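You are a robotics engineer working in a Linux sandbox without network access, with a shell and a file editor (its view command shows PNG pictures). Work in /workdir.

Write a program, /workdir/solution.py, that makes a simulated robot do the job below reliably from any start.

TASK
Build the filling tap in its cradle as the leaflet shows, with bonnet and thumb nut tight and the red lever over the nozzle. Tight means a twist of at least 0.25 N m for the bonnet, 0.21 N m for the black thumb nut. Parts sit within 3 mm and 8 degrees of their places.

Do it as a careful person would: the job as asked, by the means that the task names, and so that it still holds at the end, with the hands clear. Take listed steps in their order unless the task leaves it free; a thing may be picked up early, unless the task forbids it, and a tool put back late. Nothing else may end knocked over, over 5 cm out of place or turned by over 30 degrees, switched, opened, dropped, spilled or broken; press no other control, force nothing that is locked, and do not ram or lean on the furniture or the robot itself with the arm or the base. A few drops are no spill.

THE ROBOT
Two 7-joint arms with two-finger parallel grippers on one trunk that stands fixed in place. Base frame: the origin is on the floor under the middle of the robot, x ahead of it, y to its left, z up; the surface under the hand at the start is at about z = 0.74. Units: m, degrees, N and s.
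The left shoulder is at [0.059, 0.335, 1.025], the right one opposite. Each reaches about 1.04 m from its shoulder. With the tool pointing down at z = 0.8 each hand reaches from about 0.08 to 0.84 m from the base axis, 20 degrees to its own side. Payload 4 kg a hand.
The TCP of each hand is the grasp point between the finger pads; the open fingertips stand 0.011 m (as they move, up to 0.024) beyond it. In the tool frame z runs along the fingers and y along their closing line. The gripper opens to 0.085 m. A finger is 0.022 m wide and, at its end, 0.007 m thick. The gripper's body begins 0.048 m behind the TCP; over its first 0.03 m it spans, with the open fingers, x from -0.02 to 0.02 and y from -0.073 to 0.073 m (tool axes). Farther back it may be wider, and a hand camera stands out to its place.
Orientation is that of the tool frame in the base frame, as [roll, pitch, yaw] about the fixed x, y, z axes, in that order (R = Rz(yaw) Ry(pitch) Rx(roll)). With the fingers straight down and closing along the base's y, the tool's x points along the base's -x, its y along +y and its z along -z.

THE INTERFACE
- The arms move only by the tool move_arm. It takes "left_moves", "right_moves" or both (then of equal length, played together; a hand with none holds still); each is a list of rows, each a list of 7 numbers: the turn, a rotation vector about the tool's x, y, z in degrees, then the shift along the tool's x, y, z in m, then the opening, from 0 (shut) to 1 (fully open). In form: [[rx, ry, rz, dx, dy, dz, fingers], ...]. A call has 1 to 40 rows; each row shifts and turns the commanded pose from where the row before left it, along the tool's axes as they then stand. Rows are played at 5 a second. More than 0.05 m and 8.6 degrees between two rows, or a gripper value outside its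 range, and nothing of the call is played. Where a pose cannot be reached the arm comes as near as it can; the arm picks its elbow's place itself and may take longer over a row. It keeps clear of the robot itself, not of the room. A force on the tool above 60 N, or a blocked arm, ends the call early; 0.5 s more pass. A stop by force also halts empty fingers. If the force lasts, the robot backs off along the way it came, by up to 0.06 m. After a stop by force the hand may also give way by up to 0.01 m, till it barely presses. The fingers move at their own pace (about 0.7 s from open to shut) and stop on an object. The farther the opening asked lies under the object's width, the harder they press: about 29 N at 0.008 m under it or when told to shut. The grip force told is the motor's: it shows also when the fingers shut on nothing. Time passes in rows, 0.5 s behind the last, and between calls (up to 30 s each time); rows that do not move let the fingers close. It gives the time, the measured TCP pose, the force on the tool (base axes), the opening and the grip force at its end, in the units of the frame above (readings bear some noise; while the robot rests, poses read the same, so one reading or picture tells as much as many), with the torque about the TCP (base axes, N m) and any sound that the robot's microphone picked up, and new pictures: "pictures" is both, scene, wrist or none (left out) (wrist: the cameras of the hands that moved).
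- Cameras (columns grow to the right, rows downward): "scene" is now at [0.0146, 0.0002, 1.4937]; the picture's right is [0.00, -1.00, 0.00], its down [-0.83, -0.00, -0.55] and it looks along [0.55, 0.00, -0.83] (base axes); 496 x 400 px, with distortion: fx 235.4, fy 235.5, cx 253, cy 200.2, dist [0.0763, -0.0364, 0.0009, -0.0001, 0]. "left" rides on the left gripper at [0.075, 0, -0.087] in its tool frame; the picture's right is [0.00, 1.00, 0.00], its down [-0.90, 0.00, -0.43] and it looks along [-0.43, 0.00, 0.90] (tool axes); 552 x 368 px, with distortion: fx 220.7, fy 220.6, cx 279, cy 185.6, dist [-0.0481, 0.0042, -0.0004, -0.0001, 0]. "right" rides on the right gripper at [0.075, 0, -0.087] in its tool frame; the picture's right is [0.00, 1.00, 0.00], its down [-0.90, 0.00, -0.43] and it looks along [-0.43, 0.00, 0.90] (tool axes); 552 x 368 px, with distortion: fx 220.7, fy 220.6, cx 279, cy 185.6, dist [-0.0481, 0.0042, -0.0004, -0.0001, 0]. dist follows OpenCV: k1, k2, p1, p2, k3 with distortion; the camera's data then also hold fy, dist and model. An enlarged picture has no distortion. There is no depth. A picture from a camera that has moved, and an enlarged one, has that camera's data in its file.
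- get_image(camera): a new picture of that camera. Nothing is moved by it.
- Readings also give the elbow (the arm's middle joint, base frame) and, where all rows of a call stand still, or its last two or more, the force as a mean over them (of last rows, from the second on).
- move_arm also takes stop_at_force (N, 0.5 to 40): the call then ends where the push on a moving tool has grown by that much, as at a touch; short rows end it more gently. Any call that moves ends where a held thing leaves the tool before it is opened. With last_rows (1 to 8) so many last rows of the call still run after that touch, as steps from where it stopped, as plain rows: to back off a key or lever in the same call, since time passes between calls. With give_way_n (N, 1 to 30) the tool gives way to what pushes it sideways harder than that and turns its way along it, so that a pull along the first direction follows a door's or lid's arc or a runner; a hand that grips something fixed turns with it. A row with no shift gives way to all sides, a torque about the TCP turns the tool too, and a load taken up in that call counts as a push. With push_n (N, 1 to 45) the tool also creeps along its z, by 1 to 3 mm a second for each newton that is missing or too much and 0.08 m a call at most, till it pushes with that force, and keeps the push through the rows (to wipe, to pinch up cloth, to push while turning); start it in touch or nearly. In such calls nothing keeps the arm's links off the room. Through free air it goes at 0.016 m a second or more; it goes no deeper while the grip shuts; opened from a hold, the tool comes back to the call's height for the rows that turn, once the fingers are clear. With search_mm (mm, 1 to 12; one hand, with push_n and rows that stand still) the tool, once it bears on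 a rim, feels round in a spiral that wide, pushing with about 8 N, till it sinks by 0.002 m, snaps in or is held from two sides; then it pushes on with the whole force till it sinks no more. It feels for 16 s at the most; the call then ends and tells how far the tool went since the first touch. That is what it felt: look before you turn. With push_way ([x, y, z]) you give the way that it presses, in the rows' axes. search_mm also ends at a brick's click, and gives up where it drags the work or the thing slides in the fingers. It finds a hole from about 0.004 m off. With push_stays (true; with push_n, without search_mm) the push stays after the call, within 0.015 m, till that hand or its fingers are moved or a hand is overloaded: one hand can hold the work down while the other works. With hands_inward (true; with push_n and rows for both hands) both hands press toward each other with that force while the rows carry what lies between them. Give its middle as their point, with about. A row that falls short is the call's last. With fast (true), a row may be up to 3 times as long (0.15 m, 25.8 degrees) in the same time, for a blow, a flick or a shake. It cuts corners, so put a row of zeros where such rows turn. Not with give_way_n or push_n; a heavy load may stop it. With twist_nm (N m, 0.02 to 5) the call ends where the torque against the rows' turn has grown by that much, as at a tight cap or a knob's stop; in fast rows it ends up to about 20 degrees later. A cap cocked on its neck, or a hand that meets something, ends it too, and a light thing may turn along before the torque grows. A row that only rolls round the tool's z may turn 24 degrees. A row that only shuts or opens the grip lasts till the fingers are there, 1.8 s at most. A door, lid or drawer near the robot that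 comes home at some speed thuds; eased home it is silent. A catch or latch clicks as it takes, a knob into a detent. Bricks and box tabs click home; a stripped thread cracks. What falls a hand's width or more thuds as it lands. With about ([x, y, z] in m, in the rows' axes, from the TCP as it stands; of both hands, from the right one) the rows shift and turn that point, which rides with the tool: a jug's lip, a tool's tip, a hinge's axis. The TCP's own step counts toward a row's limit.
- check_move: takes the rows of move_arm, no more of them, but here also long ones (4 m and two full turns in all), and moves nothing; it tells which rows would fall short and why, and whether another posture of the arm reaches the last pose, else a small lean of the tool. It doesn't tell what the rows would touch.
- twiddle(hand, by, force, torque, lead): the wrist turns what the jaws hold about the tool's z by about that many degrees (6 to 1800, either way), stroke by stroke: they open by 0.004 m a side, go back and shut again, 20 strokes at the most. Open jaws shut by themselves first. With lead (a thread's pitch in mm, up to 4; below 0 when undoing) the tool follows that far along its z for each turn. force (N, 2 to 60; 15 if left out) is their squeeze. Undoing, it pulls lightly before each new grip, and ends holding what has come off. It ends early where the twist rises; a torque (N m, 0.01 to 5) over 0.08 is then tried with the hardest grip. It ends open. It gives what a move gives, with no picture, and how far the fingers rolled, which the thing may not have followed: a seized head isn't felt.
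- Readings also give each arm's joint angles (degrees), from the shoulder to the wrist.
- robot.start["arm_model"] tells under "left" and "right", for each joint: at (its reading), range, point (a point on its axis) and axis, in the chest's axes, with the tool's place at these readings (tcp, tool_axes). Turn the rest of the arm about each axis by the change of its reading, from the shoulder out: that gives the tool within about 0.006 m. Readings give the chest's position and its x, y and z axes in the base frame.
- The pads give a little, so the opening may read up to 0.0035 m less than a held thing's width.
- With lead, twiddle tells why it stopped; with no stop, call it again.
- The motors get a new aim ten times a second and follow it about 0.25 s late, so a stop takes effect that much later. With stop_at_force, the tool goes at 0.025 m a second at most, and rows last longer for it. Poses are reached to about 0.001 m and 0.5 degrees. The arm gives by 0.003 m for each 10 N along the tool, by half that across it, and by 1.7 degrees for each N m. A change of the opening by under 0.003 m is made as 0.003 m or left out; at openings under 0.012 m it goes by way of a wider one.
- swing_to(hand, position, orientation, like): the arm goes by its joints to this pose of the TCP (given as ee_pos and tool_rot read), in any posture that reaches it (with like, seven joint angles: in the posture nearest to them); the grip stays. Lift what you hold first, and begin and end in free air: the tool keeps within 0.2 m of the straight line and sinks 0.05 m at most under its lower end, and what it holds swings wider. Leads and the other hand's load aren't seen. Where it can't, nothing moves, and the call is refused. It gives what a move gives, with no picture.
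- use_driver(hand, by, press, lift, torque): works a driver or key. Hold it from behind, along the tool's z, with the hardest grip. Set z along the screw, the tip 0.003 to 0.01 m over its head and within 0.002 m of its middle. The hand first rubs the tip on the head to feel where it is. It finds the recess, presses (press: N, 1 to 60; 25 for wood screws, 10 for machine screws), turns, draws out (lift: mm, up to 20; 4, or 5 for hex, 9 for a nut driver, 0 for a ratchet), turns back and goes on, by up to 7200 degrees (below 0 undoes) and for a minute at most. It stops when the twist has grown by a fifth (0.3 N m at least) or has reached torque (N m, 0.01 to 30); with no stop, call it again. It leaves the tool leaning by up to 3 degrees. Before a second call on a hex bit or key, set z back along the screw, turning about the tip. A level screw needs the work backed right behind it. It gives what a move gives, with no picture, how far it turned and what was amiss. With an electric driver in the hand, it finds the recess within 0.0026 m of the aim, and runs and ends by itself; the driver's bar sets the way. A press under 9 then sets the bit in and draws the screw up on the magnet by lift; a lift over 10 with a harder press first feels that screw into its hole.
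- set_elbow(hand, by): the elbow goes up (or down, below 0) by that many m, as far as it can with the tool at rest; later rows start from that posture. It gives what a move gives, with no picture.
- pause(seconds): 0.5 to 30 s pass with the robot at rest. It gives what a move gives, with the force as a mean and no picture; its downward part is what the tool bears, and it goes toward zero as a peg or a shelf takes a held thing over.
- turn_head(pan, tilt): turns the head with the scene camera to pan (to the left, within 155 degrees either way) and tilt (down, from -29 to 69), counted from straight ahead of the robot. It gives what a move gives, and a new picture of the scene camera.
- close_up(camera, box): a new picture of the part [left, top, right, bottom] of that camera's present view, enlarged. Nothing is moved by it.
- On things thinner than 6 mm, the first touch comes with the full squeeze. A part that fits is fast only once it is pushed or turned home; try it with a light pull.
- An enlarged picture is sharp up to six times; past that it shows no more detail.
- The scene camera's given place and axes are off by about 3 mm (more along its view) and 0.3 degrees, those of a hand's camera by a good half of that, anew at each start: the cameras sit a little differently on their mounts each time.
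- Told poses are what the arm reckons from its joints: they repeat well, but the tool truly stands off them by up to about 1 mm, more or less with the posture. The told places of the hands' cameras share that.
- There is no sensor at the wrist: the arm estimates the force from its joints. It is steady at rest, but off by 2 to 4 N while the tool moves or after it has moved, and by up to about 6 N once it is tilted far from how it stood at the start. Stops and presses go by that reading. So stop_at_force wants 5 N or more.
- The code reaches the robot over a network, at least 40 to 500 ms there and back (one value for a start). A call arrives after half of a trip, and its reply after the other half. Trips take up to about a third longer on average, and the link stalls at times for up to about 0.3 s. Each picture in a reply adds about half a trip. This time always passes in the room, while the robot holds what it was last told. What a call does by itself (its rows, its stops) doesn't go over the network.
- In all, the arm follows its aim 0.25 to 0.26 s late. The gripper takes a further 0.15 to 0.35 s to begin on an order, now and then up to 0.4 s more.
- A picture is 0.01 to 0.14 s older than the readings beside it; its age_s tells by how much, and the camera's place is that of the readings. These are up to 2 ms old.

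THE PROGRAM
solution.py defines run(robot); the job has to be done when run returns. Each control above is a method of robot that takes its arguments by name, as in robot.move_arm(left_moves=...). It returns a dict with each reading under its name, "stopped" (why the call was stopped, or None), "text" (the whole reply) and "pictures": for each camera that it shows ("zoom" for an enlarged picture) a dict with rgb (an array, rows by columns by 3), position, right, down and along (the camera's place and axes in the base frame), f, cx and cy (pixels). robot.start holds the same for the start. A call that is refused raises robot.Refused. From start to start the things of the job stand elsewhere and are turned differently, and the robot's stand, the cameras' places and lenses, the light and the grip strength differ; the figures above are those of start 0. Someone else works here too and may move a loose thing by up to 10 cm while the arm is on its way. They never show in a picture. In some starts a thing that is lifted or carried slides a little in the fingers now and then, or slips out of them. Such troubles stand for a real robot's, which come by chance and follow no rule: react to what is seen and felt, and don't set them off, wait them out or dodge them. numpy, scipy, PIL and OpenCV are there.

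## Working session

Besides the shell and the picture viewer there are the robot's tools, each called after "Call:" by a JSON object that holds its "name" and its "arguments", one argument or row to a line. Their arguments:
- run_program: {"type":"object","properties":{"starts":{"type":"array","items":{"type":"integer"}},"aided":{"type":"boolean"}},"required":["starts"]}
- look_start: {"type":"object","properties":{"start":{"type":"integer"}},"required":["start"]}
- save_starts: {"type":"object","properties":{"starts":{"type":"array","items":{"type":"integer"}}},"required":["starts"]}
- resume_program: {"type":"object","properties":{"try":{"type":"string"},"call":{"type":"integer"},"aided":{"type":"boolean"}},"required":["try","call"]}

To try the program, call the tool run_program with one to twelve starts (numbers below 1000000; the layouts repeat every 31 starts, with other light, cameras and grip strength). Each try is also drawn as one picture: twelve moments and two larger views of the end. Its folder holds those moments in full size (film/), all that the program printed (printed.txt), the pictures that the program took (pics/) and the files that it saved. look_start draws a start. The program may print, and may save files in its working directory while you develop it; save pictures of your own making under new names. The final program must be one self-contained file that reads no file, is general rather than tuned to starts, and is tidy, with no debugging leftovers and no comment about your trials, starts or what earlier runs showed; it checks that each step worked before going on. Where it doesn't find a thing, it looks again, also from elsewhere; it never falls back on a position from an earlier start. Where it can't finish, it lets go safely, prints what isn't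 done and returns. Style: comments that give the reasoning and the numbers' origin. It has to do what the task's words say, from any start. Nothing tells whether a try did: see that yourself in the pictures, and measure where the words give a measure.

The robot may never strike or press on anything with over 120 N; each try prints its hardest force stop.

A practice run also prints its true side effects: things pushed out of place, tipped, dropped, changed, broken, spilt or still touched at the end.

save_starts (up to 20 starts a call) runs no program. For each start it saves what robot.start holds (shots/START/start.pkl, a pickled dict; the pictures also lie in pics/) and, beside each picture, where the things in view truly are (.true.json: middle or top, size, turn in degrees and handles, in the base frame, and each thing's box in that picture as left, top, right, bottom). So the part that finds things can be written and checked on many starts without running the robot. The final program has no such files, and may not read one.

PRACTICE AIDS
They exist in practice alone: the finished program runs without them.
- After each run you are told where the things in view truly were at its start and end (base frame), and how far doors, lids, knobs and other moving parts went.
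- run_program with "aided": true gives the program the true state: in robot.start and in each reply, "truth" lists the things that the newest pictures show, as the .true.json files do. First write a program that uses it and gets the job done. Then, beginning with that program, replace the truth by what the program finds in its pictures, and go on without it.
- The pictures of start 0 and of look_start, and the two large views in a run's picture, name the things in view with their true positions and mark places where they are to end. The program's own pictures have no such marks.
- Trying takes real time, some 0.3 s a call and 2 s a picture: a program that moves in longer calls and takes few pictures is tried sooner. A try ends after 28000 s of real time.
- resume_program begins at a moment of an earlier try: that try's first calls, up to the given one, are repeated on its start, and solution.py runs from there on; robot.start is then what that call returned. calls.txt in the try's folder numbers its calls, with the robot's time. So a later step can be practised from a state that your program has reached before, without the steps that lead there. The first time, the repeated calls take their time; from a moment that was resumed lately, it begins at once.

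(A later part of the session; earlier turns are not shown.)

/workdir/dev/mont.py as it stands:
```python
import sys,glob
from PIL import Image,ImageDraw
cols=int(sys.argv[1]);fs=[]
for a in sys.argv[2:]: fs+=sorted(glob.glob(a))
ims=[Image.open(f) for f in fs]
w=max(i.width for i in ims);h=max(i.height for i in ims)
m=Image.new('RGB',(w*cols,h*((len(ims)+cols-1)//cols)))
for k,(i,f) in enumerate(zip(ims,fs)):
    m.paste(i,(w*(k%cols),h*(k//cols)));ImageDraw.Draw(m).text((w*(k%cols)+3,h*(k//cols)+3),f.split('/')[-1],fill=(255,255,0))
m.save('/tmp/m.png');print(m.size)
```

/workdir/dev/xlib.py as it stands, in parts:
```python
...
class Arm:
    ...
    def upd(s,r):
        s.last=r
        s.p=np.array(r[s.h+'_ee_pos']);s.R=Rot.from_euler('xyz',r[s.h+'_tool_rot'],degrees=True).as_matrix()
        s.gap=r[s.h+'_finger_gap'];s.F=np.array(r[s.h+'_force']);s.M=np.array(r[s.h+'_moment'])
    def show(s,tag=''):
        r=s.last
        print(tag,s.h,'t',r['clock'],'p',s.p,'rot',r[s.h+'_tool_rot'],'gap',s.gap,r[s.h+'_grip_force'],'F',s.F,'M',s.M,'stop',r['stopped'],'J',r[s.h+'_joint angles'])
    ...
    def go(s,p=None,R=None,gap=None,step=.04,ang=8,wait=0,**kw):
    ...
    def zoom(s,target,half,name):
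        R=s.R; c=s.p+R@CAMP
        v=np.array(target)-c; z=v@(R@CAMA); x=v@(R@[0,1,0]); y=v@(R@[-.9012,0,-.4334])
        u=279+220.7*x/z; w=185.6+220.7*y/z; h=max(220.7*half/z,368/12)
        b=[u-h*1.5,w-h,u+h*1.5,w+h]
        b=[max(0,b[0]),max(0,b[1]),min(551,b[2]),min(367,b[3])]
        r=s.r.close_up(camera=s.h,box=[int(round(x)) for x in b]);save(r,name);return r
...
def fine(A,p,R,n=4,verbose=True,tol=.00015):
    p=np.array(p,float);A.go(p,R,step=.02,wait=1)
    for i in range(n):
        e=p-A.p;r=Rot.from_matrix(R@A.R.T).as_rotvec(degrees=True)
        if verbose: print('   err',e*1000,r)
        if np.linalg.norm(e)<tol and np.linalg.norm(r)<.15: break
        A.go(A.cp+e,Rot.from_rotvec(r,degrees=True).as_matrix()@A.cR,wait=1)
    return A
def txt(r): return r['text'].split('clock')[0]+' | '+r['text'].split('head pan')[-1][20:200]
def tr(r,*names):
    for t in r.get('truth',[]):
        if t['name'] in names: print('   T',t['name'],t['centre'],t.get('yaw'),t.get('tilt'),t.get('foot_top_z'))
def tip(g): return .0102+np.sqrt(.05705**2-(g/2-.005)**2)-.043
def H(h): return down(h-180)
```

View /tmp/m.png

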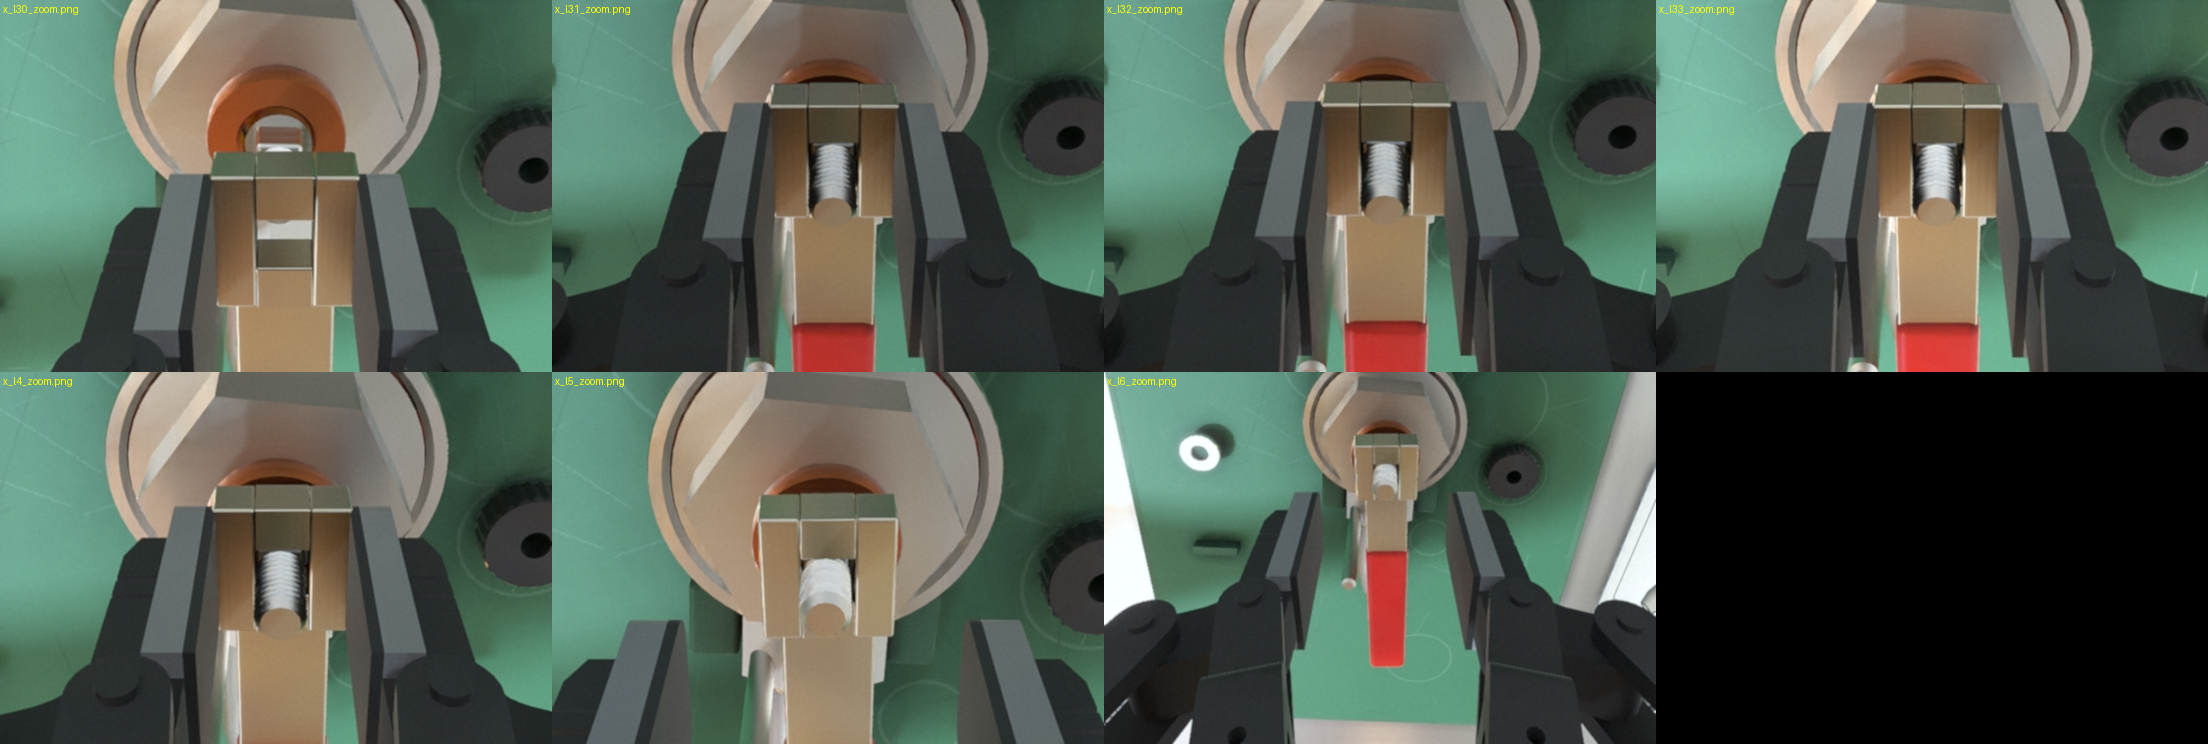

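```bash
cd /workdir
cat > dev/e14.py <<'EOF'
def run(robot):
    A=Arm(robot,'right');s=robot.start
    C=np.array([.6612,-.0346]);B=.75
    nm,P,w,zt='lever washer',np.array([.561,-.075]),.0215,.007
    A.go([*P,.90],H(90),gap=w+.02)
    A.go([*P,.80])
    fine(A,[*P,B+zt+tip(w)],H(90),n=1)
    r=A.go(gap=0,wait=1);A.show('grip')
    A.go([*P,.90],step=.02);A.show('lift')
    fine(A,[*C,B+.109+tip(w)],H(90),n=2)
    r=A.zoom([*C,.86],.03,nm[:3]+'1');tr(r,nm,'ball stem')
    r=A.go([*C,B+.097+tip(w)],step=.003,stop_at_force=7);A.show('down');print(txt(r))
    r=A.zoom([*C,.845],.03,nm[:3]+'2');tr(r,nm,'ball stem')
    r=A.go(gap=w+.015,wait=2);A.show('open')
    A.go([*C,.90])
    r=A.zoom([*C,.845],.03,nm[:3]+'3');tr(r,nm,'ball stem','red lever')
    nm,P,w,zt='black thumb nut',np.array([.736,-.079]),.030,.003
    A.go([*P,.90],H(-90),gap=w+.015)
    A.go([*P,.83])
    r=A.zoom([*P,.76],.03,'nut0');tr(r,nm)
    A.go([*P,.90],H(0))
    A.go([*P,.83])
    fine(A,[*P,B+zt+tip(w)],H(0),n=1)
    r=A.go(gap=0,wait=1);A.show('grip')
    A.go([*P,.895],step=.02);A.show('lift')
    fine(A,[*C,B+.109+zt+tip(w)],H(0),n=2)
    r=A.zoom([*C,.86],.03,'nut1');tr(r,nm,'ball stem')
    r=robot.move_arm(right_moves=[[0]*7]*8,push_n=7);A.upd(r);A.show('push');print(txt(r),'bottom',(A.p[2]-B-zt-tip(w))*1000)
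    r=A.zoom([*C,.86],.03,'nut2');tr(r,nm,'ball stem')
    for k in range(5):
        r=robot.twiddle(hand='right',by=1500,force=15,torque=.35,lead=1.25);A.upd(r);A.show('tw');print(txt(r))
        st=r['stopped']
        r=A.zoom([*C,.85],.04,f'nut3{k}');tr(r,nm,'ball stem','red lever','lever washer')
        if st: break
EOF
cat dev/xlib.py dev/e14.py > solution.py
```

```text
(no output)
```

Call:
{"name": "resume_program", "arguments": {
  "try": "016_start0",
  "call": 220,
  "aided": true
}}

```text
start 0: the program ran to its end; ended at 476 s after 32 calls; force stops 0; side effects: none; picture: runs/017_start0/film.png
truly, at the start (base frame, m): seat ring middle [0.567, 0.175, 0.766], turned -90.0 degrees; seat ring middle [0.567, 0.12, 0.766], turned -90.0 degrees; ball stem middle [0.524, -0.024, 0.8], turned -154.0 degrees; bonnet gasket middle [0.736, 0.155, 0.76], turned -90.0 degrees; stem packing middle [0.513, 0.053, 0.755], turned 12.0 degrees; gland collar middle [0.623, 0.099, 0.753], turned -84.0 degrees; lever washer middle [0.561, -0.075, 0.759], turned -90.0 degrees; red lever middle [0.561, -0.193, 0.762], turned -90.0 degrees; bonnet middle [0.679, -0.244, 0.762], turned -115.0 degrees; black thumb nut middle [0.736, -0.079, 0.756], turned 124.0 degrees; valve casting middle [0.661, -0.051, 0.796], turned -90.0 degrees; green work board middle [0.651, -0.05, 0.761], turned -90.0 degrees
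truly, at the end (base frame, m): ball stem middle [0.661, -0.035, 0.806], turned -86.0 degrees; gland collar middle [0.661, -0.035, 0.83], turned -82.0 degrees; lever washer middle [0.661, -0.036, 0.845], turned -91.0 degrees; red lever middle [0.665, -0.09, 0.831], turned -86.0 degrees; bonnet middle [0.661, -0.034, 0.812], turned 88.0 degrees; black thumb nut middle [0.736, -0.079, 0.756], turned 124.0 degrees; valve casting middle [0.661, -0.05, 0.796], turned -89.0 degrees; green work board middle [0.651, -0.05, 0.761], turned -90.0 degrees; tap leaflet middle [0.922, -0.078, 0.873], turned -93.0 degrees
86.0 1 [0.755, 0.856]
   T lever washer [0.662, -0.035, 0.861] -90.0 0 [0.86, 0.863]
down right t 447.8 p [ 0.6613 -0.0345  0.8698] rot [-179.9, 0.1, 90.2] gap 0.0221 28.9 F [-1.5 -0.1  0.7] M [-0.11 -0.06  0.17] stop None J [20.7, 60.7, -17.9, 41.0, 15.9, 80.1, 57.6]
 | 
   T ball stem [0.661, -0.035, 0.806] -86.0 1 [0.755, 0.856]
   T lever washer [0.662, -0.035, 0.849] -90.0 0 [0.847, 0.85]
open right t 450.5 p [ 0.6616 -0.0342  0.8704] rot [-179.9, 0.1, 89.7] gap 0.0367 0.0 F [-1.6 -0.3  1.2] M [-0.08 -0.09  0.14] stop None J [20.7, 60.6, -17.9, 41.0, 15.8, 80.1, 57.1]
   T ball stem [0.661, -0.035, 0.806] -86.0 1 [0.755, 0.856]
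   T lever washer [0.661, -0.036, 0.845] -91.0 9 [0.842, 0.849]
   T red lever [0.665, -0.09, 0.831] -86.0 9 [0.817, 0.846]
  (resync) 
   T black thumb nut [0.736, -0.079, 0.756] 124.0 0 [0.75, 0.763]
  (resync) 
  (resync) 
   err [  1.3      0.3    -53.6333] [ -0.434    0.0409 153.8997]
  (resync) 
grip right t 466.3 p [ 0.7336 -0.0802  0.8291] rot [-179.7, 0.7, -152.4] gap 0.0 20.8 F [-0.8 -0.3  0.2] M [-0.17 -0.03  0.02] stop None J [13.3, 83.3, -99.8, 19.3, 97.4, 98.9, 175.1]
  (resync) 
lift right t 467.5 p [ 0.7314 -0.0796  0.8534] rot [180.0, 1.3, -152.4] gap 0.0 21.0 F [-1.3  0.  -0.8] M [-0.21 -0.09  0.1 ] stop None J [13.2, 81.3, -99.5, 19.4, 96.2, 100.1, 174.9]
  (resync) 
   err [-69.      45.1     32.0667] [ -1.7153  -0.4404 151.1915]
  (resync) 
   err [-67.1     45.3     32.1667] [ -2.3269  -0.2094 149.6897]
  (resync) 
   T ball stem [0.661, -0.035, 0.806] -86.0 1 [0.755, 0.856]
   T black thumb nut [0.736, -0.079, 0.756] 124.0 0 [0.75, 0.763]
push right t 473.1 p [ 0.7276 -0.0797  0.8295] rot [-179.7, 1.7, -148.9] gap 0.0 20.5 F [-2.3 -0.3  0.3] M [-0.16 -0.24  0.02] stop None J [10.1, 83.4, -98.5, 27.0, 95.1, 98.1, 174.0]
 |  bottom 53.13326162220207
   T ball stem [0.661, -0.035, 0.806] -86.0 1 [0.755, 0.856]
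   T black thumb nut [0.736, -0.079, 0.756] 124.0 0 [0.75, 0.763]
tw right t 475.7 p [ 0.7275 -0.0794  0.8295] rot [-179.8, 1.7, -148.9] gap 0.0 21.1 F [-2.4 -0.5  0.4] M [-0.13 -0.25  0.01] stop the jaws are shut, and hold nothing J [10.1, 83.4, -98.6, 27.0, 95.1, 98.1, 174.0]
 | fingers rolled: 0.0
strokes: 0
stopped: the jaws are shut, and hold nothing
   T ball stem [0.661, -0.035, 0.806] -86.0 1 [0.755, 0.856]
   T lever washer [0.661, -0.036, 0.845] -91.0 9 [0.842, 0.849]
   T red lever [0.665, -0.09, 0.831] -86.0 9 [0.817, 0.846]
   T black thumb nut [0.736, -0.079, 0.756] 124.0 0 [0.75, 0.763]
```

```bash
cd /workdir; python3 dev/mont.py 4 'runs/017_start0/x_l*_zoom.png' 'runs/017_start0/x_n*_zoom.png'; tail -12 runs/017_start0/calls.txt; cat runs/017_start0/printed.txt | cut -c1-250
```

```text
(2208, 744)
241 463.6 s move_arm
242 464.6 s move_arm
243 466.3 s move_arm
244 467.5 s move_arm
245 468.4 s move_arm
246 469.3 s move_arm
247 470.3 s move_arm
248 470.5 s close_up
249 473.1 s move_arm
250 473.3 s close_up
251 475.7 s twiddle
252 475.9 s close_up
   err [-0.3    -0.5    -0.8405] [ 0.0986 -0.4003  0.4003]
grip right t 438.6 p [ 0.5613 -0.0745  0.7813] rot [179.9, 0.1, 90.1] gap 0.0221 28.7 F [0.4 0.1 0.2] M [-0.2   0.21  0.06] stop None J [17.5, 51.8, -17.4, 79.8, 17.8, 51.0, 50.2]
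lift right t 441.3 p [ 0.5615 -0.0747  0.9002] rot [179.9, 0.1, 90.1] gap 0.0221 28.9 F [-1.  -0.1 -0.7] M [-0.17 -0.04  0.04] stop None J [16.5, 43.0, -20.0, 73.1, 14.9, 66.4, 52.7]
   err [-0.2    -0.1     0.5595] [ 0.0997 -0.1003  0.3001]
   err [-0.3    -0.1    -0.7405] [ 0.1002 -0.0998 -0.1999]
   T ball stem [0.661, -0.035, 0.806] -86.0 1 [0.755, 0.856]
   T lever washer [0.662, -0.035, 0.861] -90.0 0 [0.86, 0.863]
down right t 447.8 p [ 0.6613 -0.0345  0.8698] rot [-179.9, 0.1, 90.2] gap 0.0221 28.9 F [-1.5 -0.1  0.7] M [-0.11 -0.06  0.17] stop None J [20.7, 60.7, -17.9, 41.0, 15.9, 80.1, 57.6]
 | 
   T ball stem [0.661, -0.035, 0.806] -86.0 1 [0.755, 0.856]
   T lever washer [0.662, -0.035, 0.849] -90.0 0 [0.847, 0.85]
open right t 450.5 p [ 0.6616 -0.0342  0.8704] rot [-179.9, 0.1, 89.7] gap 0.0367 0.0 F [-1.6 -0.3  1.2] M [-0.08 -0.09  0.14] stop None J [20.7, 60.6, -17.9, 41.0, 15.8, 80.1, 57.1]
   T ball stem [0.661, -0.035, 0.806] -86.0 1 [0.755, 0.856]
   T lever washer [0.661, -0.036, 0.845] -91.0 9 [0.842, 0.849]
   T red lever [0.665, -0.09, 0.831] -86.0 9 [0.817, 0.846]
  (resync) 
   T black thumb nut [0.736, -0.079, 0.756] 124.0 0 [0.75, 0.763]
  (resync) 
  (resync) 
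   err [  1.3      0.3    -53.6333] [ -0.434    0.0409 153.8997]
  (resync) 
grip right t 466.3 p [ 0.7336 -0.0802  0.8291] rot [-179.7, 0.7, -152.4] gap 0.0 20.8 F [-0.8 -0.3  0.2] M [-0.17 -0.03  0.02] stop None J [13.3, 83.3, -99.8, 19.3, 97.4, 98.9, 175.1]
  (resync) 
lift right t 467.5 p [ 0.7314 -0.0796  0.8534] rot [180.0, 1.3, -152.4] gap 0.0 21.0 F [-1.3  0.  -0.8] M [-0.21 -0.09  0.1 ] stop None J [13.2, 81.3, -99.5, 19.4, 96.2, 100.1, 174.9]
  (resync) 
   err [-69.      45.1     32.0667] [ -1.7153  -0.4404 151.1915]
  (resync) 
   err [-67.1     45.3     32.1667] [ -2.3269  -0.2094 149.6897]
  (resync) 
   T ball stem [0.661, -0.035, 0.806] -86.0 1 [0.755, 0.856]
   T black thumb nut [0.736, -0.079, 0.756] 124.0 0 [0.75, 0.763]
push right t 473.1 p [ 0.7276 -0.0797  0.8295] rot [-179.7, 1.7, -148.9] gap 0.0 20.5 F [-2.3 -0.3  0.3] M [-0.16 -0.24  0.02] stop None J [10.1, 83.4, -98.5, 27.0, 95.1, 98.1, 174.0]
 |  bottom 53.13326162220207
   T ball stem [0.661, -0.035, 0.806] -86.0 1 [0.755, 0.856]
   T black thumb nut [0.736, -0.079, 0.756] 124.0 0 [0.75, 0.763]
tw right t 475.7 p [ 0.7275 -0.0794  0.8295] rot [-179.8, 1.7, -148.9] gap 0.0 21.1 F [-2.4 -0.5  0.4] M [-0.13 -0.25  0.01] stop the jaws are shut, and hold nothing J [10.1, 83.4, -98.6, 27.0, 95.1, 98.1, 174.0]
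 | fingers rolled: 0.0
strokes: 0
stopped: the jaws are shut, and hold nothing
   T ball stem [0.661, -0.035, 0.806] -86.0 1 [0.755, 0.856]
   T lever washer [0.661, -0.036, 0.845] -91.0 9 [0.842, 0.849]
   T red lever [0.665, -0.09, 0.831] -86.0 9 [0.817, 0.846]
   T black thumb nut [0.736, -0.079, 0.756] 124.0 0 [0.75, 0.763]
```

View /tmp/m.png

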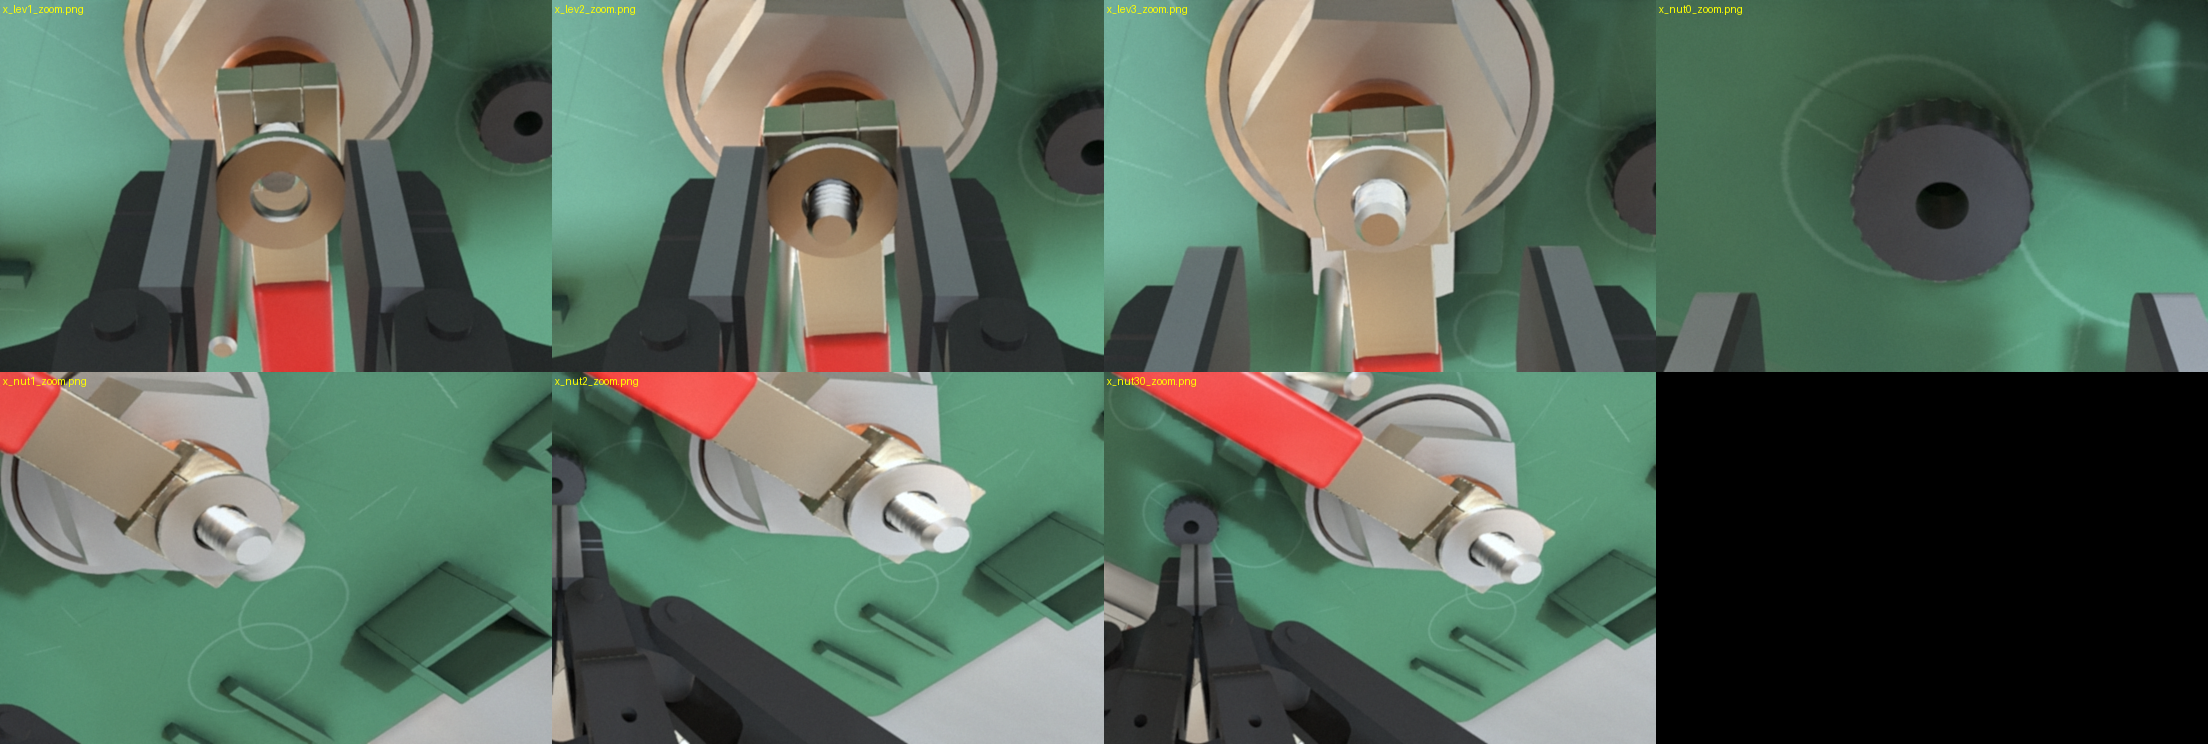

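```bash
cd /workdir; sed -n 220,240p runs/017_start0/calls.txt; python3 - <<'EOF'
s=open('/workdir/dev/e14.py').read()
a=s.index("    nm,P,w,zt='lever washer'");b=s.index("    nm,P,w,zt='black")
s=s[:a]+s[b:]
s=s.replace("""    A.go([*P,.90],H(-90),gap=w+.015)
    A.go([*P,.83])
    r=A.zoom([*P,.76],.03,'nut0');tr(r,nm)
    A.go([*P,.90],H(0))
""","    A.go([*P,.90],H(0),gap=w+.015)\n")
open('/workdir/dev/e15.py','w').write(s)
EOF
cat dev/xlib.py dev/e15.py > solution.py
```

```text
220 430.6 s close_up
221 432.8 s move_arm
222 434.9 s move_arm
223 436.0 s move_arm
224 437.1 s move_arm
225 438.6 s move_arm
226 441.3 s move_arm
227 443.4 s move_arm
228 444.5 s move_arm
229 445.6 s move_arm
230 445.9 s close_up
231 447.8 s move_arm
232 448.0 s close_up
233 450.5 s move_arm
234 451.6 s move_arm
235 451.8 s close_up
236 456.5 s move_arm
237 459.0 s move_arm
238 459.2 s close_up
239 460.3 s move_arm
240 462.0 s move_arm
```

Call:
{"name": "resume_program", "arguments": {
  "try": "017_start0",
  "call": 235,
  "aided": true
}}

```text
start 0: the program ran to its end; ended at 663 s after 18 calls; force stops 0; side effects: none; picture: runs/018_start0/film.png
truly, at the start (base frame, m): seat ring middle [0.567, 0.175, 0.766], turned -90.0 degrees; seat ring middle [0.567, 0.12, 0.766], turned -90.0 degrees; ball stem middle [0.524, -0.024, 0.8], turned -154.0 degrees; bonnet gasket middle [0.736, 0.155, 0.76], turned -90.0 degrees; stem packing middle [0.513, 0.053, 0.755], turned 12.0 degrees; gland collar middle [0.623, 0.099, 0.753], turned -84.0 degrees; lever washer middle [0.561, -0.075, 0.759], turned -90.0 degrees; red lever middle [0.561, -0.193, 0.762], turned -90.0 degrees; bonnet middle [0.679, -0.244, 0.762], turned -115.0 degrees; black thumb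 nut middle [0.736, -0.079, 0.756], turned 124.0 degrees; valve casting middle [0.661, -0.051, 0.796], turned -90.0 degrees; green work board middle [0.651, -0.05, 0.761], turned -90.0 degrees
truly, at the end (base frame, m): ball stem middle [0.661, -0.035, 0.806], turned -96.0 degrees; bonnet gasket middle [0.662, -0.034, 0.798], turned -90.0 degrees; gland collar middle [0.661, -0.035, 0.83], turned -86.0 degrees; red lever middle [0.663, -0.09, 0.838], turned -89.0 degrees; bonnet middle [0.661, -0.035, 0.812], turned 87.0 degrees; black thumb nut middle [0.662, -0.036, 0.852], turned 63.0 degrees; valve casting middle [0.661, -0.051, 0.796], turned -91.0 degrees; green work board middle [0.651, -0.05, 0.761], turned -90.0 degrees; tap leaflet middle [0.922, -0.078, 0.873], turned -93.0 degrees
0.0005  0.2    -0.3   ]
grip right t 461.1 p [ 0.7359 -0.0785  0.7769] rot [180.0, 0.3, -0.2] gap 0.03 28.9 F [-0.7 -0.2  1.1] M [-0.16 -0.02 -0.05] stop None J [20.0, 77.2, -1.4, 18.7, 1.3, 84.4, -20.7]
  (resync) 
lift right t 463.5 p [ 0.7341 -0.0797  0.8752] rot [-179.9, -0.3, -0.2] gap 0.03 28.9 F [-0.5 -0.4 -0.9] M [-0.13  0.02  0.02] stop None J [20.3, 76.4, 3.1, 2.2, -3.1, 101.1, -20.4]
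   err [-0.1     0.4     0.2667] [-0.0995 -0.2003 -0.2998]
   err [ 0.2    -0.7     0.4667] [-0.0995  0.3002  0.1997]
   T ball stem [0.661, -0.035, 0.806] -86.0 1 [0.755, 0.856]
   T black thumb nut [0.661, -0.036, 0.865] 124.0 0 [0.859, 0.872]
push right t 470.6 p [ 0.6616 -0.034   0.8801] rot [179.8, 0.1, -0.2] gap 0.03 28.4 F [-1.1  0.4  6.8] M [-0.13  0.21  0.09] stop None J [27.1, 59.1, 3.2, 40.3, -2.6, 80.9, -25.2]
 |  bottom 103.73326162220205
   T ball stem [0.662, -0.035, 0.805] -86.0 0 [0.755, 0.856]
   T black thumb nut [0.662, -0.035, 0.86] 124.0 0 [0.853, 0.866]
tw right t 534.3 p [ 0.6609 -0.0335  0.8776] rot [179.9, -0.7, -139.7] gap 0.0443 0.1 F [-1.9  0.3  0.9] M [-0.38 -0.2   0.16] stop None J [33.8, 60.4, 25.6, 40.1, -22.1, 83.2, -157.1]
 | fingers rolled: 860.0
strokes: 6
   T ball stem [0.662, -0.035, 0.806] -93.0 1 [0.755, 0.856]
   T lever washer [0.662, -0.036, 0.845] -95.0 7 [0.842, 0.848]
   T red lever [0.661, -0.09, 0.833] -91.0 7 [0.82, 0.845]
   T black thumb nut [0.661, -0.035, 0.857] -8.0 1 [0.85, 0.864]
tw right t 594.4 p [ 0.6608 -0.0334  0.8771] rot [-179.7, 0.1, -140.0] gap 0.0443 0.0 F [-1.6 -0.7  0.6] M [-0.06 -0.07  0.09] stop None J [34.2, 59.6, 25.5, 42.2, -21.8, 81.3, -157.2]
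 | fingers rolled: 720.0
strokes: 5
   T ball stem [0.661, -0.035, 0.806] -93.0 0 [0.755, 0.856]
   T lever washer [0.661, -0.035, 0.845] -93.0 7 [0.842, 0.848]
   T red lever [0.661, -0.09, 0.833] -91.0 7 [0.821, 0.845]
   T black thumb nut [0.661, -0.035, 0.854] -1.0 1 [0.848, 0.861]
tw right t 662.7 p [ 0.6608 -0.035   0.8761] rot [-179.9, 0.0, -23.1] gap 0.0447 0.1 F [-0.4 -0.1  0.2] M [-0.2   0.06  0.07] stop the twist at the wrist rose to the torque asked for J [27.4, 58.7, 4.5, 41.8, -3.9, 79.5, -47.5]
 | fingers rolled: 631.0
strokes: 6
stopped: the twist at the wrist rose to the torque asked for
   T ball stem [0.661, -0.035, 0.806] -96.0 1 [0.755, 0.856]
   T lever washer [0.662, -0.036, 0.844] -102.0 1 [0.842, 0.846]
   T red lever [0.663, -0.09, 0.838] -89.0 1 [0.833, 0.843]
   T black thumb nut [0.662, -0.036, 0.852] 63.0 1 [0.845, 0.859]
```

```bash
cd /workdir; python3 dev/mont.py 4 'runs/018_start0/x_n*_zoom.png'; tail -12 runs/018_start0/calls.txt; cat runs/018_start0/printed.txt | cut -c1-250
```

```text
(2208, 744)
242 465.6 s move_arm
243 466.7 s move_arm
244 467.8 s move_arm
245 468.1 s close_up
246 470.6 s move_arm
247 470.8 s close_up
248 534.3 s twiddle
249 534.5 s close_up
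250 594.4 s twiddle
251 594.6 s close_up
252 662.7 s twiddle
253 662.9 s close_up
  (resync) 
   err [0.2    0.2    0.9667] [-0.0005  0.2    -0.3   ]
grip right t 461.1 p [ 0.7359 -0.0785  0.7769] rot [180.0, 0.3, -0.2] gap 0.03 28.9 F [-0.7 -0.2  1.1] M [-0.16 -0.02 -0.05] stop None J [20.0, 77.2, -1.4, 18.7, 1.3, 84.4, -20.7]
  (resync) 
lift right t 463.5 p [ 0.7341 -0.0797  0.8752] rot [-179.9, -0.3, -0.2] gap 0.03 28.9 F [-0.5 -0.4 -0.9] M [-0.13  0.02  0.02] stop None J [20.3, 76.4, 3.1, 2.2, -3.1, 101.1, -20.4]
   err [-0.1     0.4     0.2667] [-0.0995 -0.2003 -0.2998]
   err [ 0.2    -0.7     0.4667] [-0.0995  0.3002  0.1997]
   T ball stem [0.661, -0.035, 0.806] -86.0 1 [0.755, 0.856]
   T black thumb nut [0.661, -0.036, 0.865] 124.0 0 [0.859, 0.872]
push right t 470.6 p [ 0.6616 -0.034   0.8801] rot [179.8, 0.1, -0.2] gap 0.03 28.4 F [-1.1  0.4  6.8] M [-0.13  0.21  0.09] stop None J [27.1, 59.1, 3.2, 40.3, -2.6, 80.9, -25.2]
 |  bottom 103.73326162220205
   T ball stem [0.662, -0.035, 0.805] -86.0 0 [0.755, 0.856]
   T black thumb nut [0.662, -0.035, 0.86] 124.0 0 [0.853, 0.866]
tw right t 534.3 p [ 0.6609 -0.0335  0.8776] rot [179.9, -0.7, -139.7] gap 0.0443 0.1 F [-1.9  0.3  0.9] M [-0.38 -0.2   0.16] stop None J [33.8, 60.4, 25.6, 40.1, -22.1, 83.2, -157.1]
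 | fingers rolled: 860.0
strokes: 6
   T ball stem [0.662, -0.035, 0.806] -93.0 1 [0.755, 0.856]
   T lever washer [0.662, -0.036, 0.845] -95.0 7 [0.842, 0.848]
   T red lever [0.661, -0.09, 0.833] -91.0 7 [0.82, 0.845]
   T black thumb nut [0.661, -0.035, 0.857] -8.0 1 [0.85, 0.864]
tw right t 594.4 p [ 0.6608 -0.0334  0.8771] rot [-179.7, 0.1, -140.0] gap 0.0443 0.0 F [-1.6 -0.7  0.6] M [-0.06 -0.07  0.09] stop None J [34.2, 59.6, 25.5, 42.2, -21.8, 81.3, -157.2]
 | fingers rolled: 720.0
strokes: 5
   T ball stem [0.661, -0.035, 0.806] -93.0 0 [0.755, 0.856]
   T lever washer [0.661, -0.035, 0.845] -93.0 7 [0.842, 0.848]
   T red lever [0.661, -0.09, 0.833] -91.0 7 [0.821, 0.845]
   T black thumb nut [0.661, -0.035, 0.854] -1.0 1 [0.848, 0.861]
tw right t 662.7 p [ 0.6608 -0.035   0.8761] rot [-179.9, 0.0, -23.1] gap 0.0447 0.1 F [-0.4 -0.1  0.2] M [-0.2   0.06  0.07] stop the twist at the wrist rose to the torque asked for J [27.4, 58.7, 4.5, 41.8, -3.9, 79.5, -47.5]
 | fingers rolled: 631.0
strokes: 6
stopped: the twist at the wrist rose to the torque asked for
   T ball stem [0.661, -0.035, 0.806] -96.0 1 [0.755, 0.856]
   T lever washer [0.662, -0.036, 0.844] -102.0 1 [0.842, 0.846]
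   T red lever [0.663, -0.09, 0.838] -89.0 1 [0.833, 0.843]
   T black thumb nut [0.662, -0.036, 0.852] 63.0 1 [0.845, 0.859]
```

View /tmp/m.png

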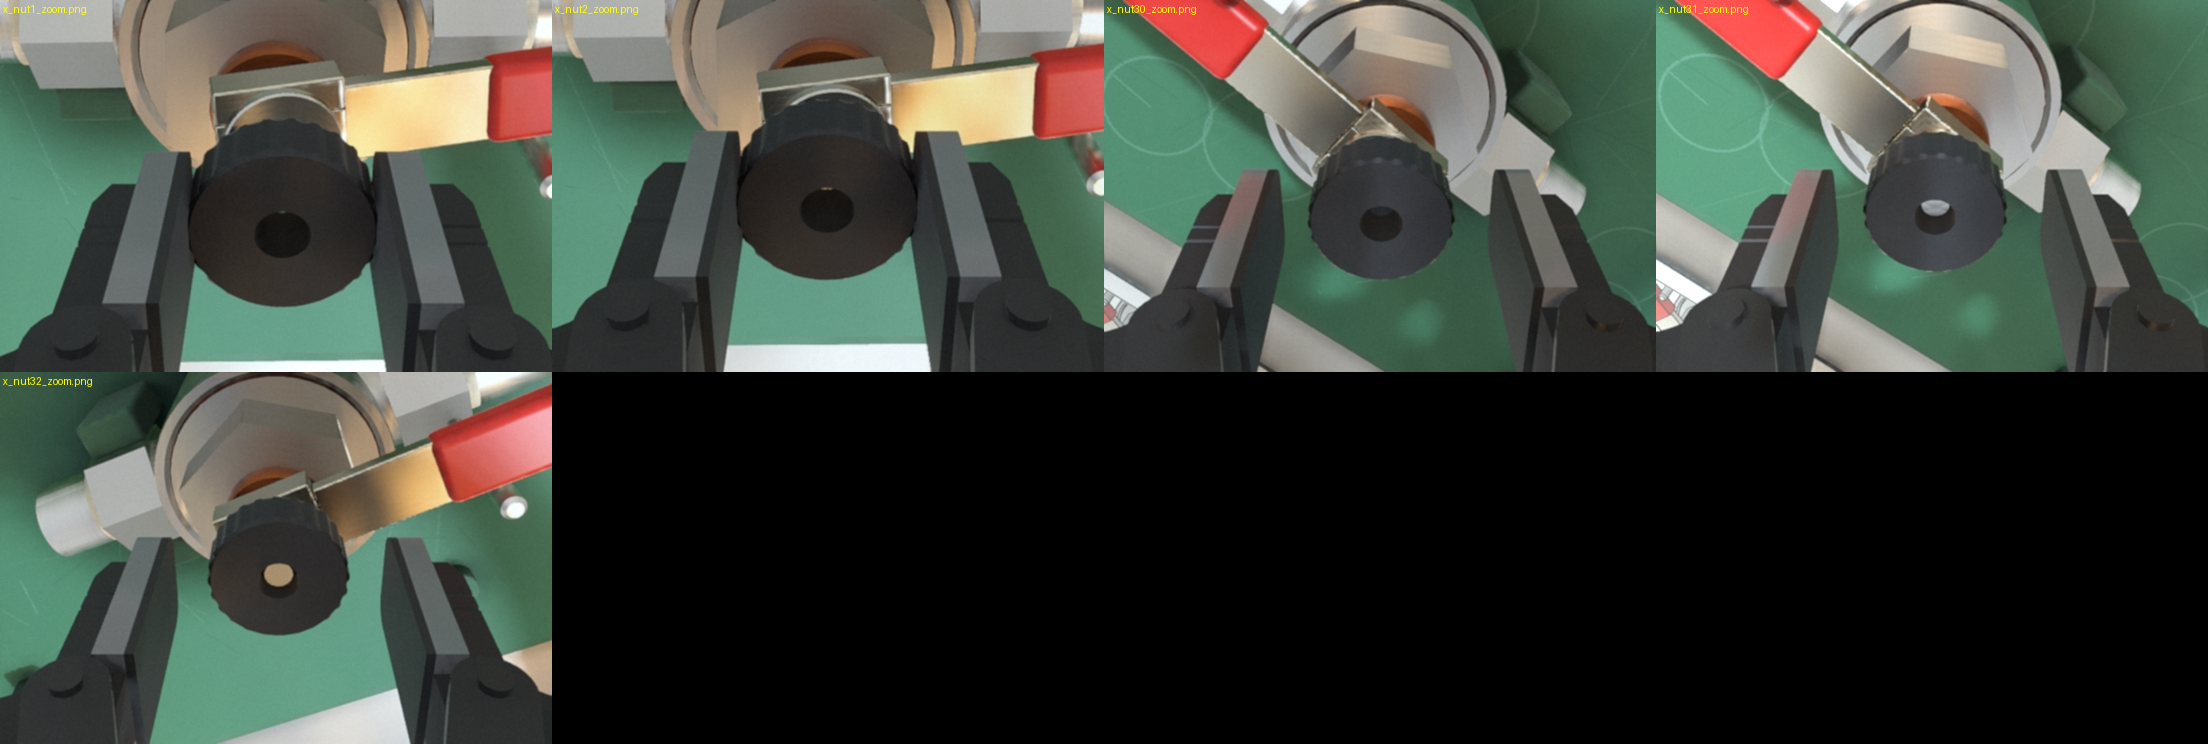

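```bash
cd /workdir
cat > dev/e16.py <<'EOF'
def run(robot):
    A=Arm(robot,'right');s=robot.start
    C=np.array([.6614,-.0347]);B=.75
    r=A.go(gap=0,wait=1);A.show('grip')
    for k in range(15):
        r=robot.move_arm(right_moves=[[0,0,2 if k<6 else 6,0,0,0,0],[0]*7]);A.upd(r)
        print(k,r['right_tool_rot'],A.M,A.F,A.gap,r['stopped'],r.get('sound'),r['text'].split('head pan')[1][20:100])
        if k%3==2: r=A.zoom([*C,.85],.05,f'a{k}');tr(r,'black thumb nut','valve casting','red lever','ball stem')
    r=A.go(gap=.05,wait=2);A.show('open')
    r=A.zoom([*C,.85],.05,f'b');tr(r,'black thumb nut','valve casting','red lever','ball stem')
EOF
cat dev/xlib.py dev/e16.py > solution.py
```

```text
(no output)
```

Call:
{"name": "resume_program", "arguments": {
  "try": "018_start0",
  "call": 253,
  "aided": true
}}

```text
start 0: the program ran to its end; ended at 686 s after 23 calls; force stops 0; side effects: none; picture: runs/019_start0/film.png
truly, at the start (base frame, m): seat ring middle [0.567, 0.175, 0.766], turned -90.0 degrees; seat ring middle [0.567, 0.12, 0.766], turned -90.0 degrees; ball stem middle [0.524, -0.024, 0.8], turned -154.0 degrees; bonnet gasket middle [0.736, 0.155, 0.76], turned -90.0 degrees; stem packing middle [0.513, 0.053, 0.755], turned 12.0 degrees; gland collar middle [0.623, 0.099, 0.753], turned -84.0 degrees; lever washer middle [0.561, -0.075, 0.759], turned -90.0 degrees; red lever middle [0.561, -0.193, 0.762], turned -90.0 degrees; bonnet middle [0.679, -0.244, 0.762], turned -115.0 degrees; black thumb nut middle [0.736, -0.079, 0.756], turned 124.0 degrees; valve casting middle [0.661, -0.051, 0.796], turned -90.0 degrees; green work board middle [0.651, -0.05, 0.761], turned -90.0 degrees
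truly, at the end (base frame, m): ball stem middle [0.661, -0.035, 0.806], turned -101.0 degrees; bonnet gasket middle [0.662, -0.034, 0.798], turned -90.0 degrees; gland collar middle [0.661, -0.035, 0.83], turned -86.0 degrees; red lever middle [0.66, -0.091, 0.838], turned -92.0 degrees; bonnet middle [0.661, -0.035, 0.812], turned 87.0 degrees; black thumb nut middle [0.661, -0.036, 0.852], turned 46.0 degrees; valve casting middle [0.661, -0.051, 0.796], turned -91.0 degrees; green work board middle [0.651, -0.05, 0.761], turned -90.0 degrees; tap leaflet middle [0.922, -0.078, 0.873], turned -93.0 degrees
43]
   T black thumb nut [0.662, -0.035, 0.852] 59.0 1 [0.845, 0.859]
   T valve casting [0.661, -0.051, 0.796] -91.0 0 [0.75, 0.843]
3 [-179.9, 0.1, -30.4] [-0.2  -0.15  0.43] [0.  2.6 0.4] 0.03 None None 
4 [-179.8, 0.3, -32.8] [-0.15 -0.17  0.3 ] [-2.7  3.   0.8] 0.03 None None 
5 [-180.0, 0.1, -34.8] [-0.27 -0.1   0.44] [-1.4  3.2  0.7] 0.03 None None 
   T ball stem [0.661, -0.035, 0.806] -100.0 1 [0.755, 0.856]
   T red lever [0.66, -0.09, 0.838] -92.0 1 [0.833, 0.843]
   T black thumb nut [0.662, -0.036, 0.852] 57.0 1 [0.845, 0.859]
   T valve casting [0.661, -0.051, 0.796] -91.0 0 [0.75, 0.843]
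6 [-179.9, 0.0, -41.0] [-0.2   0.02  0.08] [-1.  1.  0.] 0.0296 None None 
7 [-179.7, -0.1, -46.9] [ 0.07 -0.04  0.19] [ 0.6 -0.5  0.4] 0.0292 None None 
8 [-179.9, 0.2, -52.5] [-0.21  0.03  0.46] [0.6 1.4 0. ] 0.0292 None None 
   T ball stem [0.661, -0.035, 0.806] -101.0 1 [0.755, 0.856]
   T red lever [0.66, -0.09, 0.838] -92.0 1 [0.833, 0.843]
   T black thumb nut [0.662, -0.035, 0.852] 54.0 1 [0.845, 0.859]
   T valve casting [0.661, -0.051, 0.796] -91.0 0 [0.75, 0.843]
9 [-179.9, 0.1, -58.3] [-0.05 -0.21  0.48] [-0.1  2.  -0.9] 0.0292 None None 
10 [-179.9, 0.0, -64.7] [-0.33 -0.01  0.4 ] [ 1.1  2.4 -0.9] 0.0296 None None 
11 [-179.6, 0.0, -70.6] [-0.16 -0.02  0.45] [2.1 2.2 0. ] 0.03 None None 
   T ball stem [0.661, -0.035, 0.806] -101.0 1 [0.755, 0.856]
   T red lever [0.66, -0.09, 0.838] -92.0 1 [0.833, 0.843]
   T black thumb nut [0.662, -0.036, 0.852] 46.0 1 [0.845, 0.859]
   T valve casting [0.661, -0.051, 0.796] -91.0 0 [0.75, 0.843]
12 [-179.8, 0.2, -76.7] [-0.19 -0.11  0.21] [1.5 0.9 0.8] 0.03 None None 
13 [-179.6, 0.2, -82.7] [-0.12 -0.13  0.23] [-0.6  1.6 -0.3] 0.0296 None None 
14 [179.9, -0.1, -88.9] [-0.33 -0.24  0.34] [0.4 0.9 0.8] 0.0288 None None 
   T ball stem [0.661, -0.035, 0.806] -101.0 1 [0.755, 0.856]
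   T red lever [0.66, -0.09, 0.838] -92.0 1 [0.833, 0.843]
   T black thumb nut [0.662, -0.036, 0.852] 45.0 1 [0.845, 0.859]
   T valve casting [0.661, -0.051, 0.796] -91.0 0 [0.75, 0.843]
  (resync) 
open right t 685.8 p [ 0.6611 -0.0352  0.8763] rot [179.9, -0.1, -88.9] gap 0.05 0.1 F [-1.5  0.2  1. ] M [-0.22 -0.14  0.06] stop None J [31.2, 59.2, 16.5, 41.6, -14.2, 80.7, -109.1]
   T ball stem [0.661, -0.035, 0.806] -101.0 1 [0.755, 0.856]
   T red lever [0.66, -0.091, 0.838] -92.0 1 [0.833, 0.843]
   T black thumb nut [0.661, -0.036, 0.852] 46.0 1 [0.845, 0.859]
   T valve casting [0.661, -0.051, 0.796] -91.0 0 [0.75, 0.843]
```

```bash
cd /workdir; cat runs/019_start0/printed.txt | cut -c1-250
```

```text
grip right t 665.0 p [ 0.6607 -0.0349  0.8763] rot [-179.9, 0.0, -23.1] gap 0.03 29.3 F [-0.9  0.2  0.3] M [-0.18  0.01  0.08] stop None J [27.4, 58.7, 4.5, 41.8, -3.9, 79.5, -47.5]
0 [-179.9, 0.0, -25.1] [-0.04  0.02  0.12] [-0.8 -0.8  0.3] 0.03 None None 
1 [-180.0, 0.0, -26.8] [-0.14 -0.08  0.33] [-1.   0.3  1. ] 0.03 None None 
2 [-180.0, 0.0, -28.5] [-0.16 -0.12  0.38] [-1.1  0.2  0.5] 0.03 None None 
   T ball stem [0.661, -0.035, 0.806] -99.0 1 [0.755, 0.856]
   T red lever [0.66, -0.09, 0.838] -92.0 1 [0.833, 0.843]
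   T black thumb nut [0.662, -0.035, 0.852] 59.0 1 [0.845, 0.859]
   T valve casting [0.661, -0.051, 0.796] -91.0 0 [0.75, 0.843]
3 [-179.9, 0.1, -30.4] [-0.2  -0.15  0.43] [0.  2.6 0.4] 0.03 None None 
4 [-179.8, 0.3, -32.8] [-0.15 -0.17  0.3 ] [-2.7  3.   0.8] 0.03 None None 
5 [-180.0, 0.1, -34.8] [-0.27 -0.1   0.44] [-1.4  3.2  0.7] 0.03 None None 
   T ball stem [0.661, -0.035, 0.806] -100.0 1 [0.755, 0.856]
   T red lever [0.66, -0.09, 0.838] -92.0 1 [0.833, 0.843]
   T black thumb nut [0.662, -0.036, 0.852] 57.0 1 [0.845, 0.859]
   T valve casting [0.661, -0.051, 0.796] -91.0 0 [0.75, 0.843]
6 [-179.9, 0.0, -41.0] [-0.2   0.02  0.08] [-1.  1.  0.] 0.0296 None None 
7 [-179.7, -0.1, -46.9] [ 0.07 -0.04  0.19] [ 0.6 -0.5  0.4] 0.0292 None None 
8 [-179.9, 0.2, -52.5] [-0.21  0.03  0.46] [0.6 1.4 0. ] 0.0292 None None 
   T ball stem [0.661, -0.035, 0.806] -101.0 1 [0.755, 0.856]
   T red lever [0.66, -0.09, 0.838] -92.0 1 [0.833, 0.843]
   T black thumb nut [0.662, -0.035, 0.852] 54.0 1 [0.845, 0.859]
   T valve casting [0.661, -0.051, 0.796] -91.0 0 [0.75, 0.843]
9 [-179.9, 0.1, -58.3] [-0.05 -0.21  0.48] [-0.1  2.  -0.9] 0.0292 None None 
10 [-179.9, 0.0, -64.7] [-0.33 -0.01  0.4 ] [ 1.1  2.4 -0.9] 0.0296 None None 
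11 [-179.6, 0.0, -70.6] [-0.16 -0.02  0.45] [2.1 2.2 0. ] 0.03 None None 
   T ball stem [0.661, -0.035, 0.806] -101.0 1 [0.755, 0.856]
   T red lever [0.66, -0.09, 0.838] -92.0 1 [0.833, 0.843]
   T black thumb nut [0.662, -0.036, 0.852] 46.0 1 [0.845, 0.859]
   T valve casting [0.661, -0.051, 0.796] -91.0 0 [0.75, 0.843]
12 [-179.8, 0.2, -76.7] [-0.19 -0.11  0.21] [1.5 0.9 0.8] 0.03 None None 
13 [-179.6, 0.2, -82.7] [-0.12 -0.13  0.23] [-0.6  1.6 -0.3] 0.0296 None None 
14 [179.9, -0.1, -88.9] [-0.33 -0.24  0.34] [0.4 0.9 0.8] 0.0288 None None 
   T ball stem [0.661, -0.035, 0.806] -101.0 1 [0.755, 0.856]
   T red lever [0.66, -0.09, 0.838] -92.0 1 [0.833, 0.843]
   T black thumb nut [0.662, -0.036, 0.852] 45.0 1 [0.845, 0.859]
   T valve casting [0.661, -0.051, 0.796] -91.0 0 [0.75, 0.843]
  (resync) 
open right t 685.8 p [ 0.6611 -0.0352  0.8763] rot [179.9, -0.1, -88.9] gap 0.05 0.1 F [-1.5  0.2  1. ] M [-0.22 -0.14  0.06] stop None J [31.2, 59.2, 16.5, 41.6, -14.2, 80.7, -109.1]
   T ball stem [0.661, -0.035, 0.806] -101.0 1 [0.755, 0.856]
   T red lever [0.66, -0.091, 0.838] -92.0 1 [0.833, 0.843]
   T black thumb nut [0.661, -0.036, 0.852] 46.0 1 [0.845, 0.859]
   T valve casting [0.661, -0.051, 0.796] -91.0 0 [0.75, 0.843]
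```

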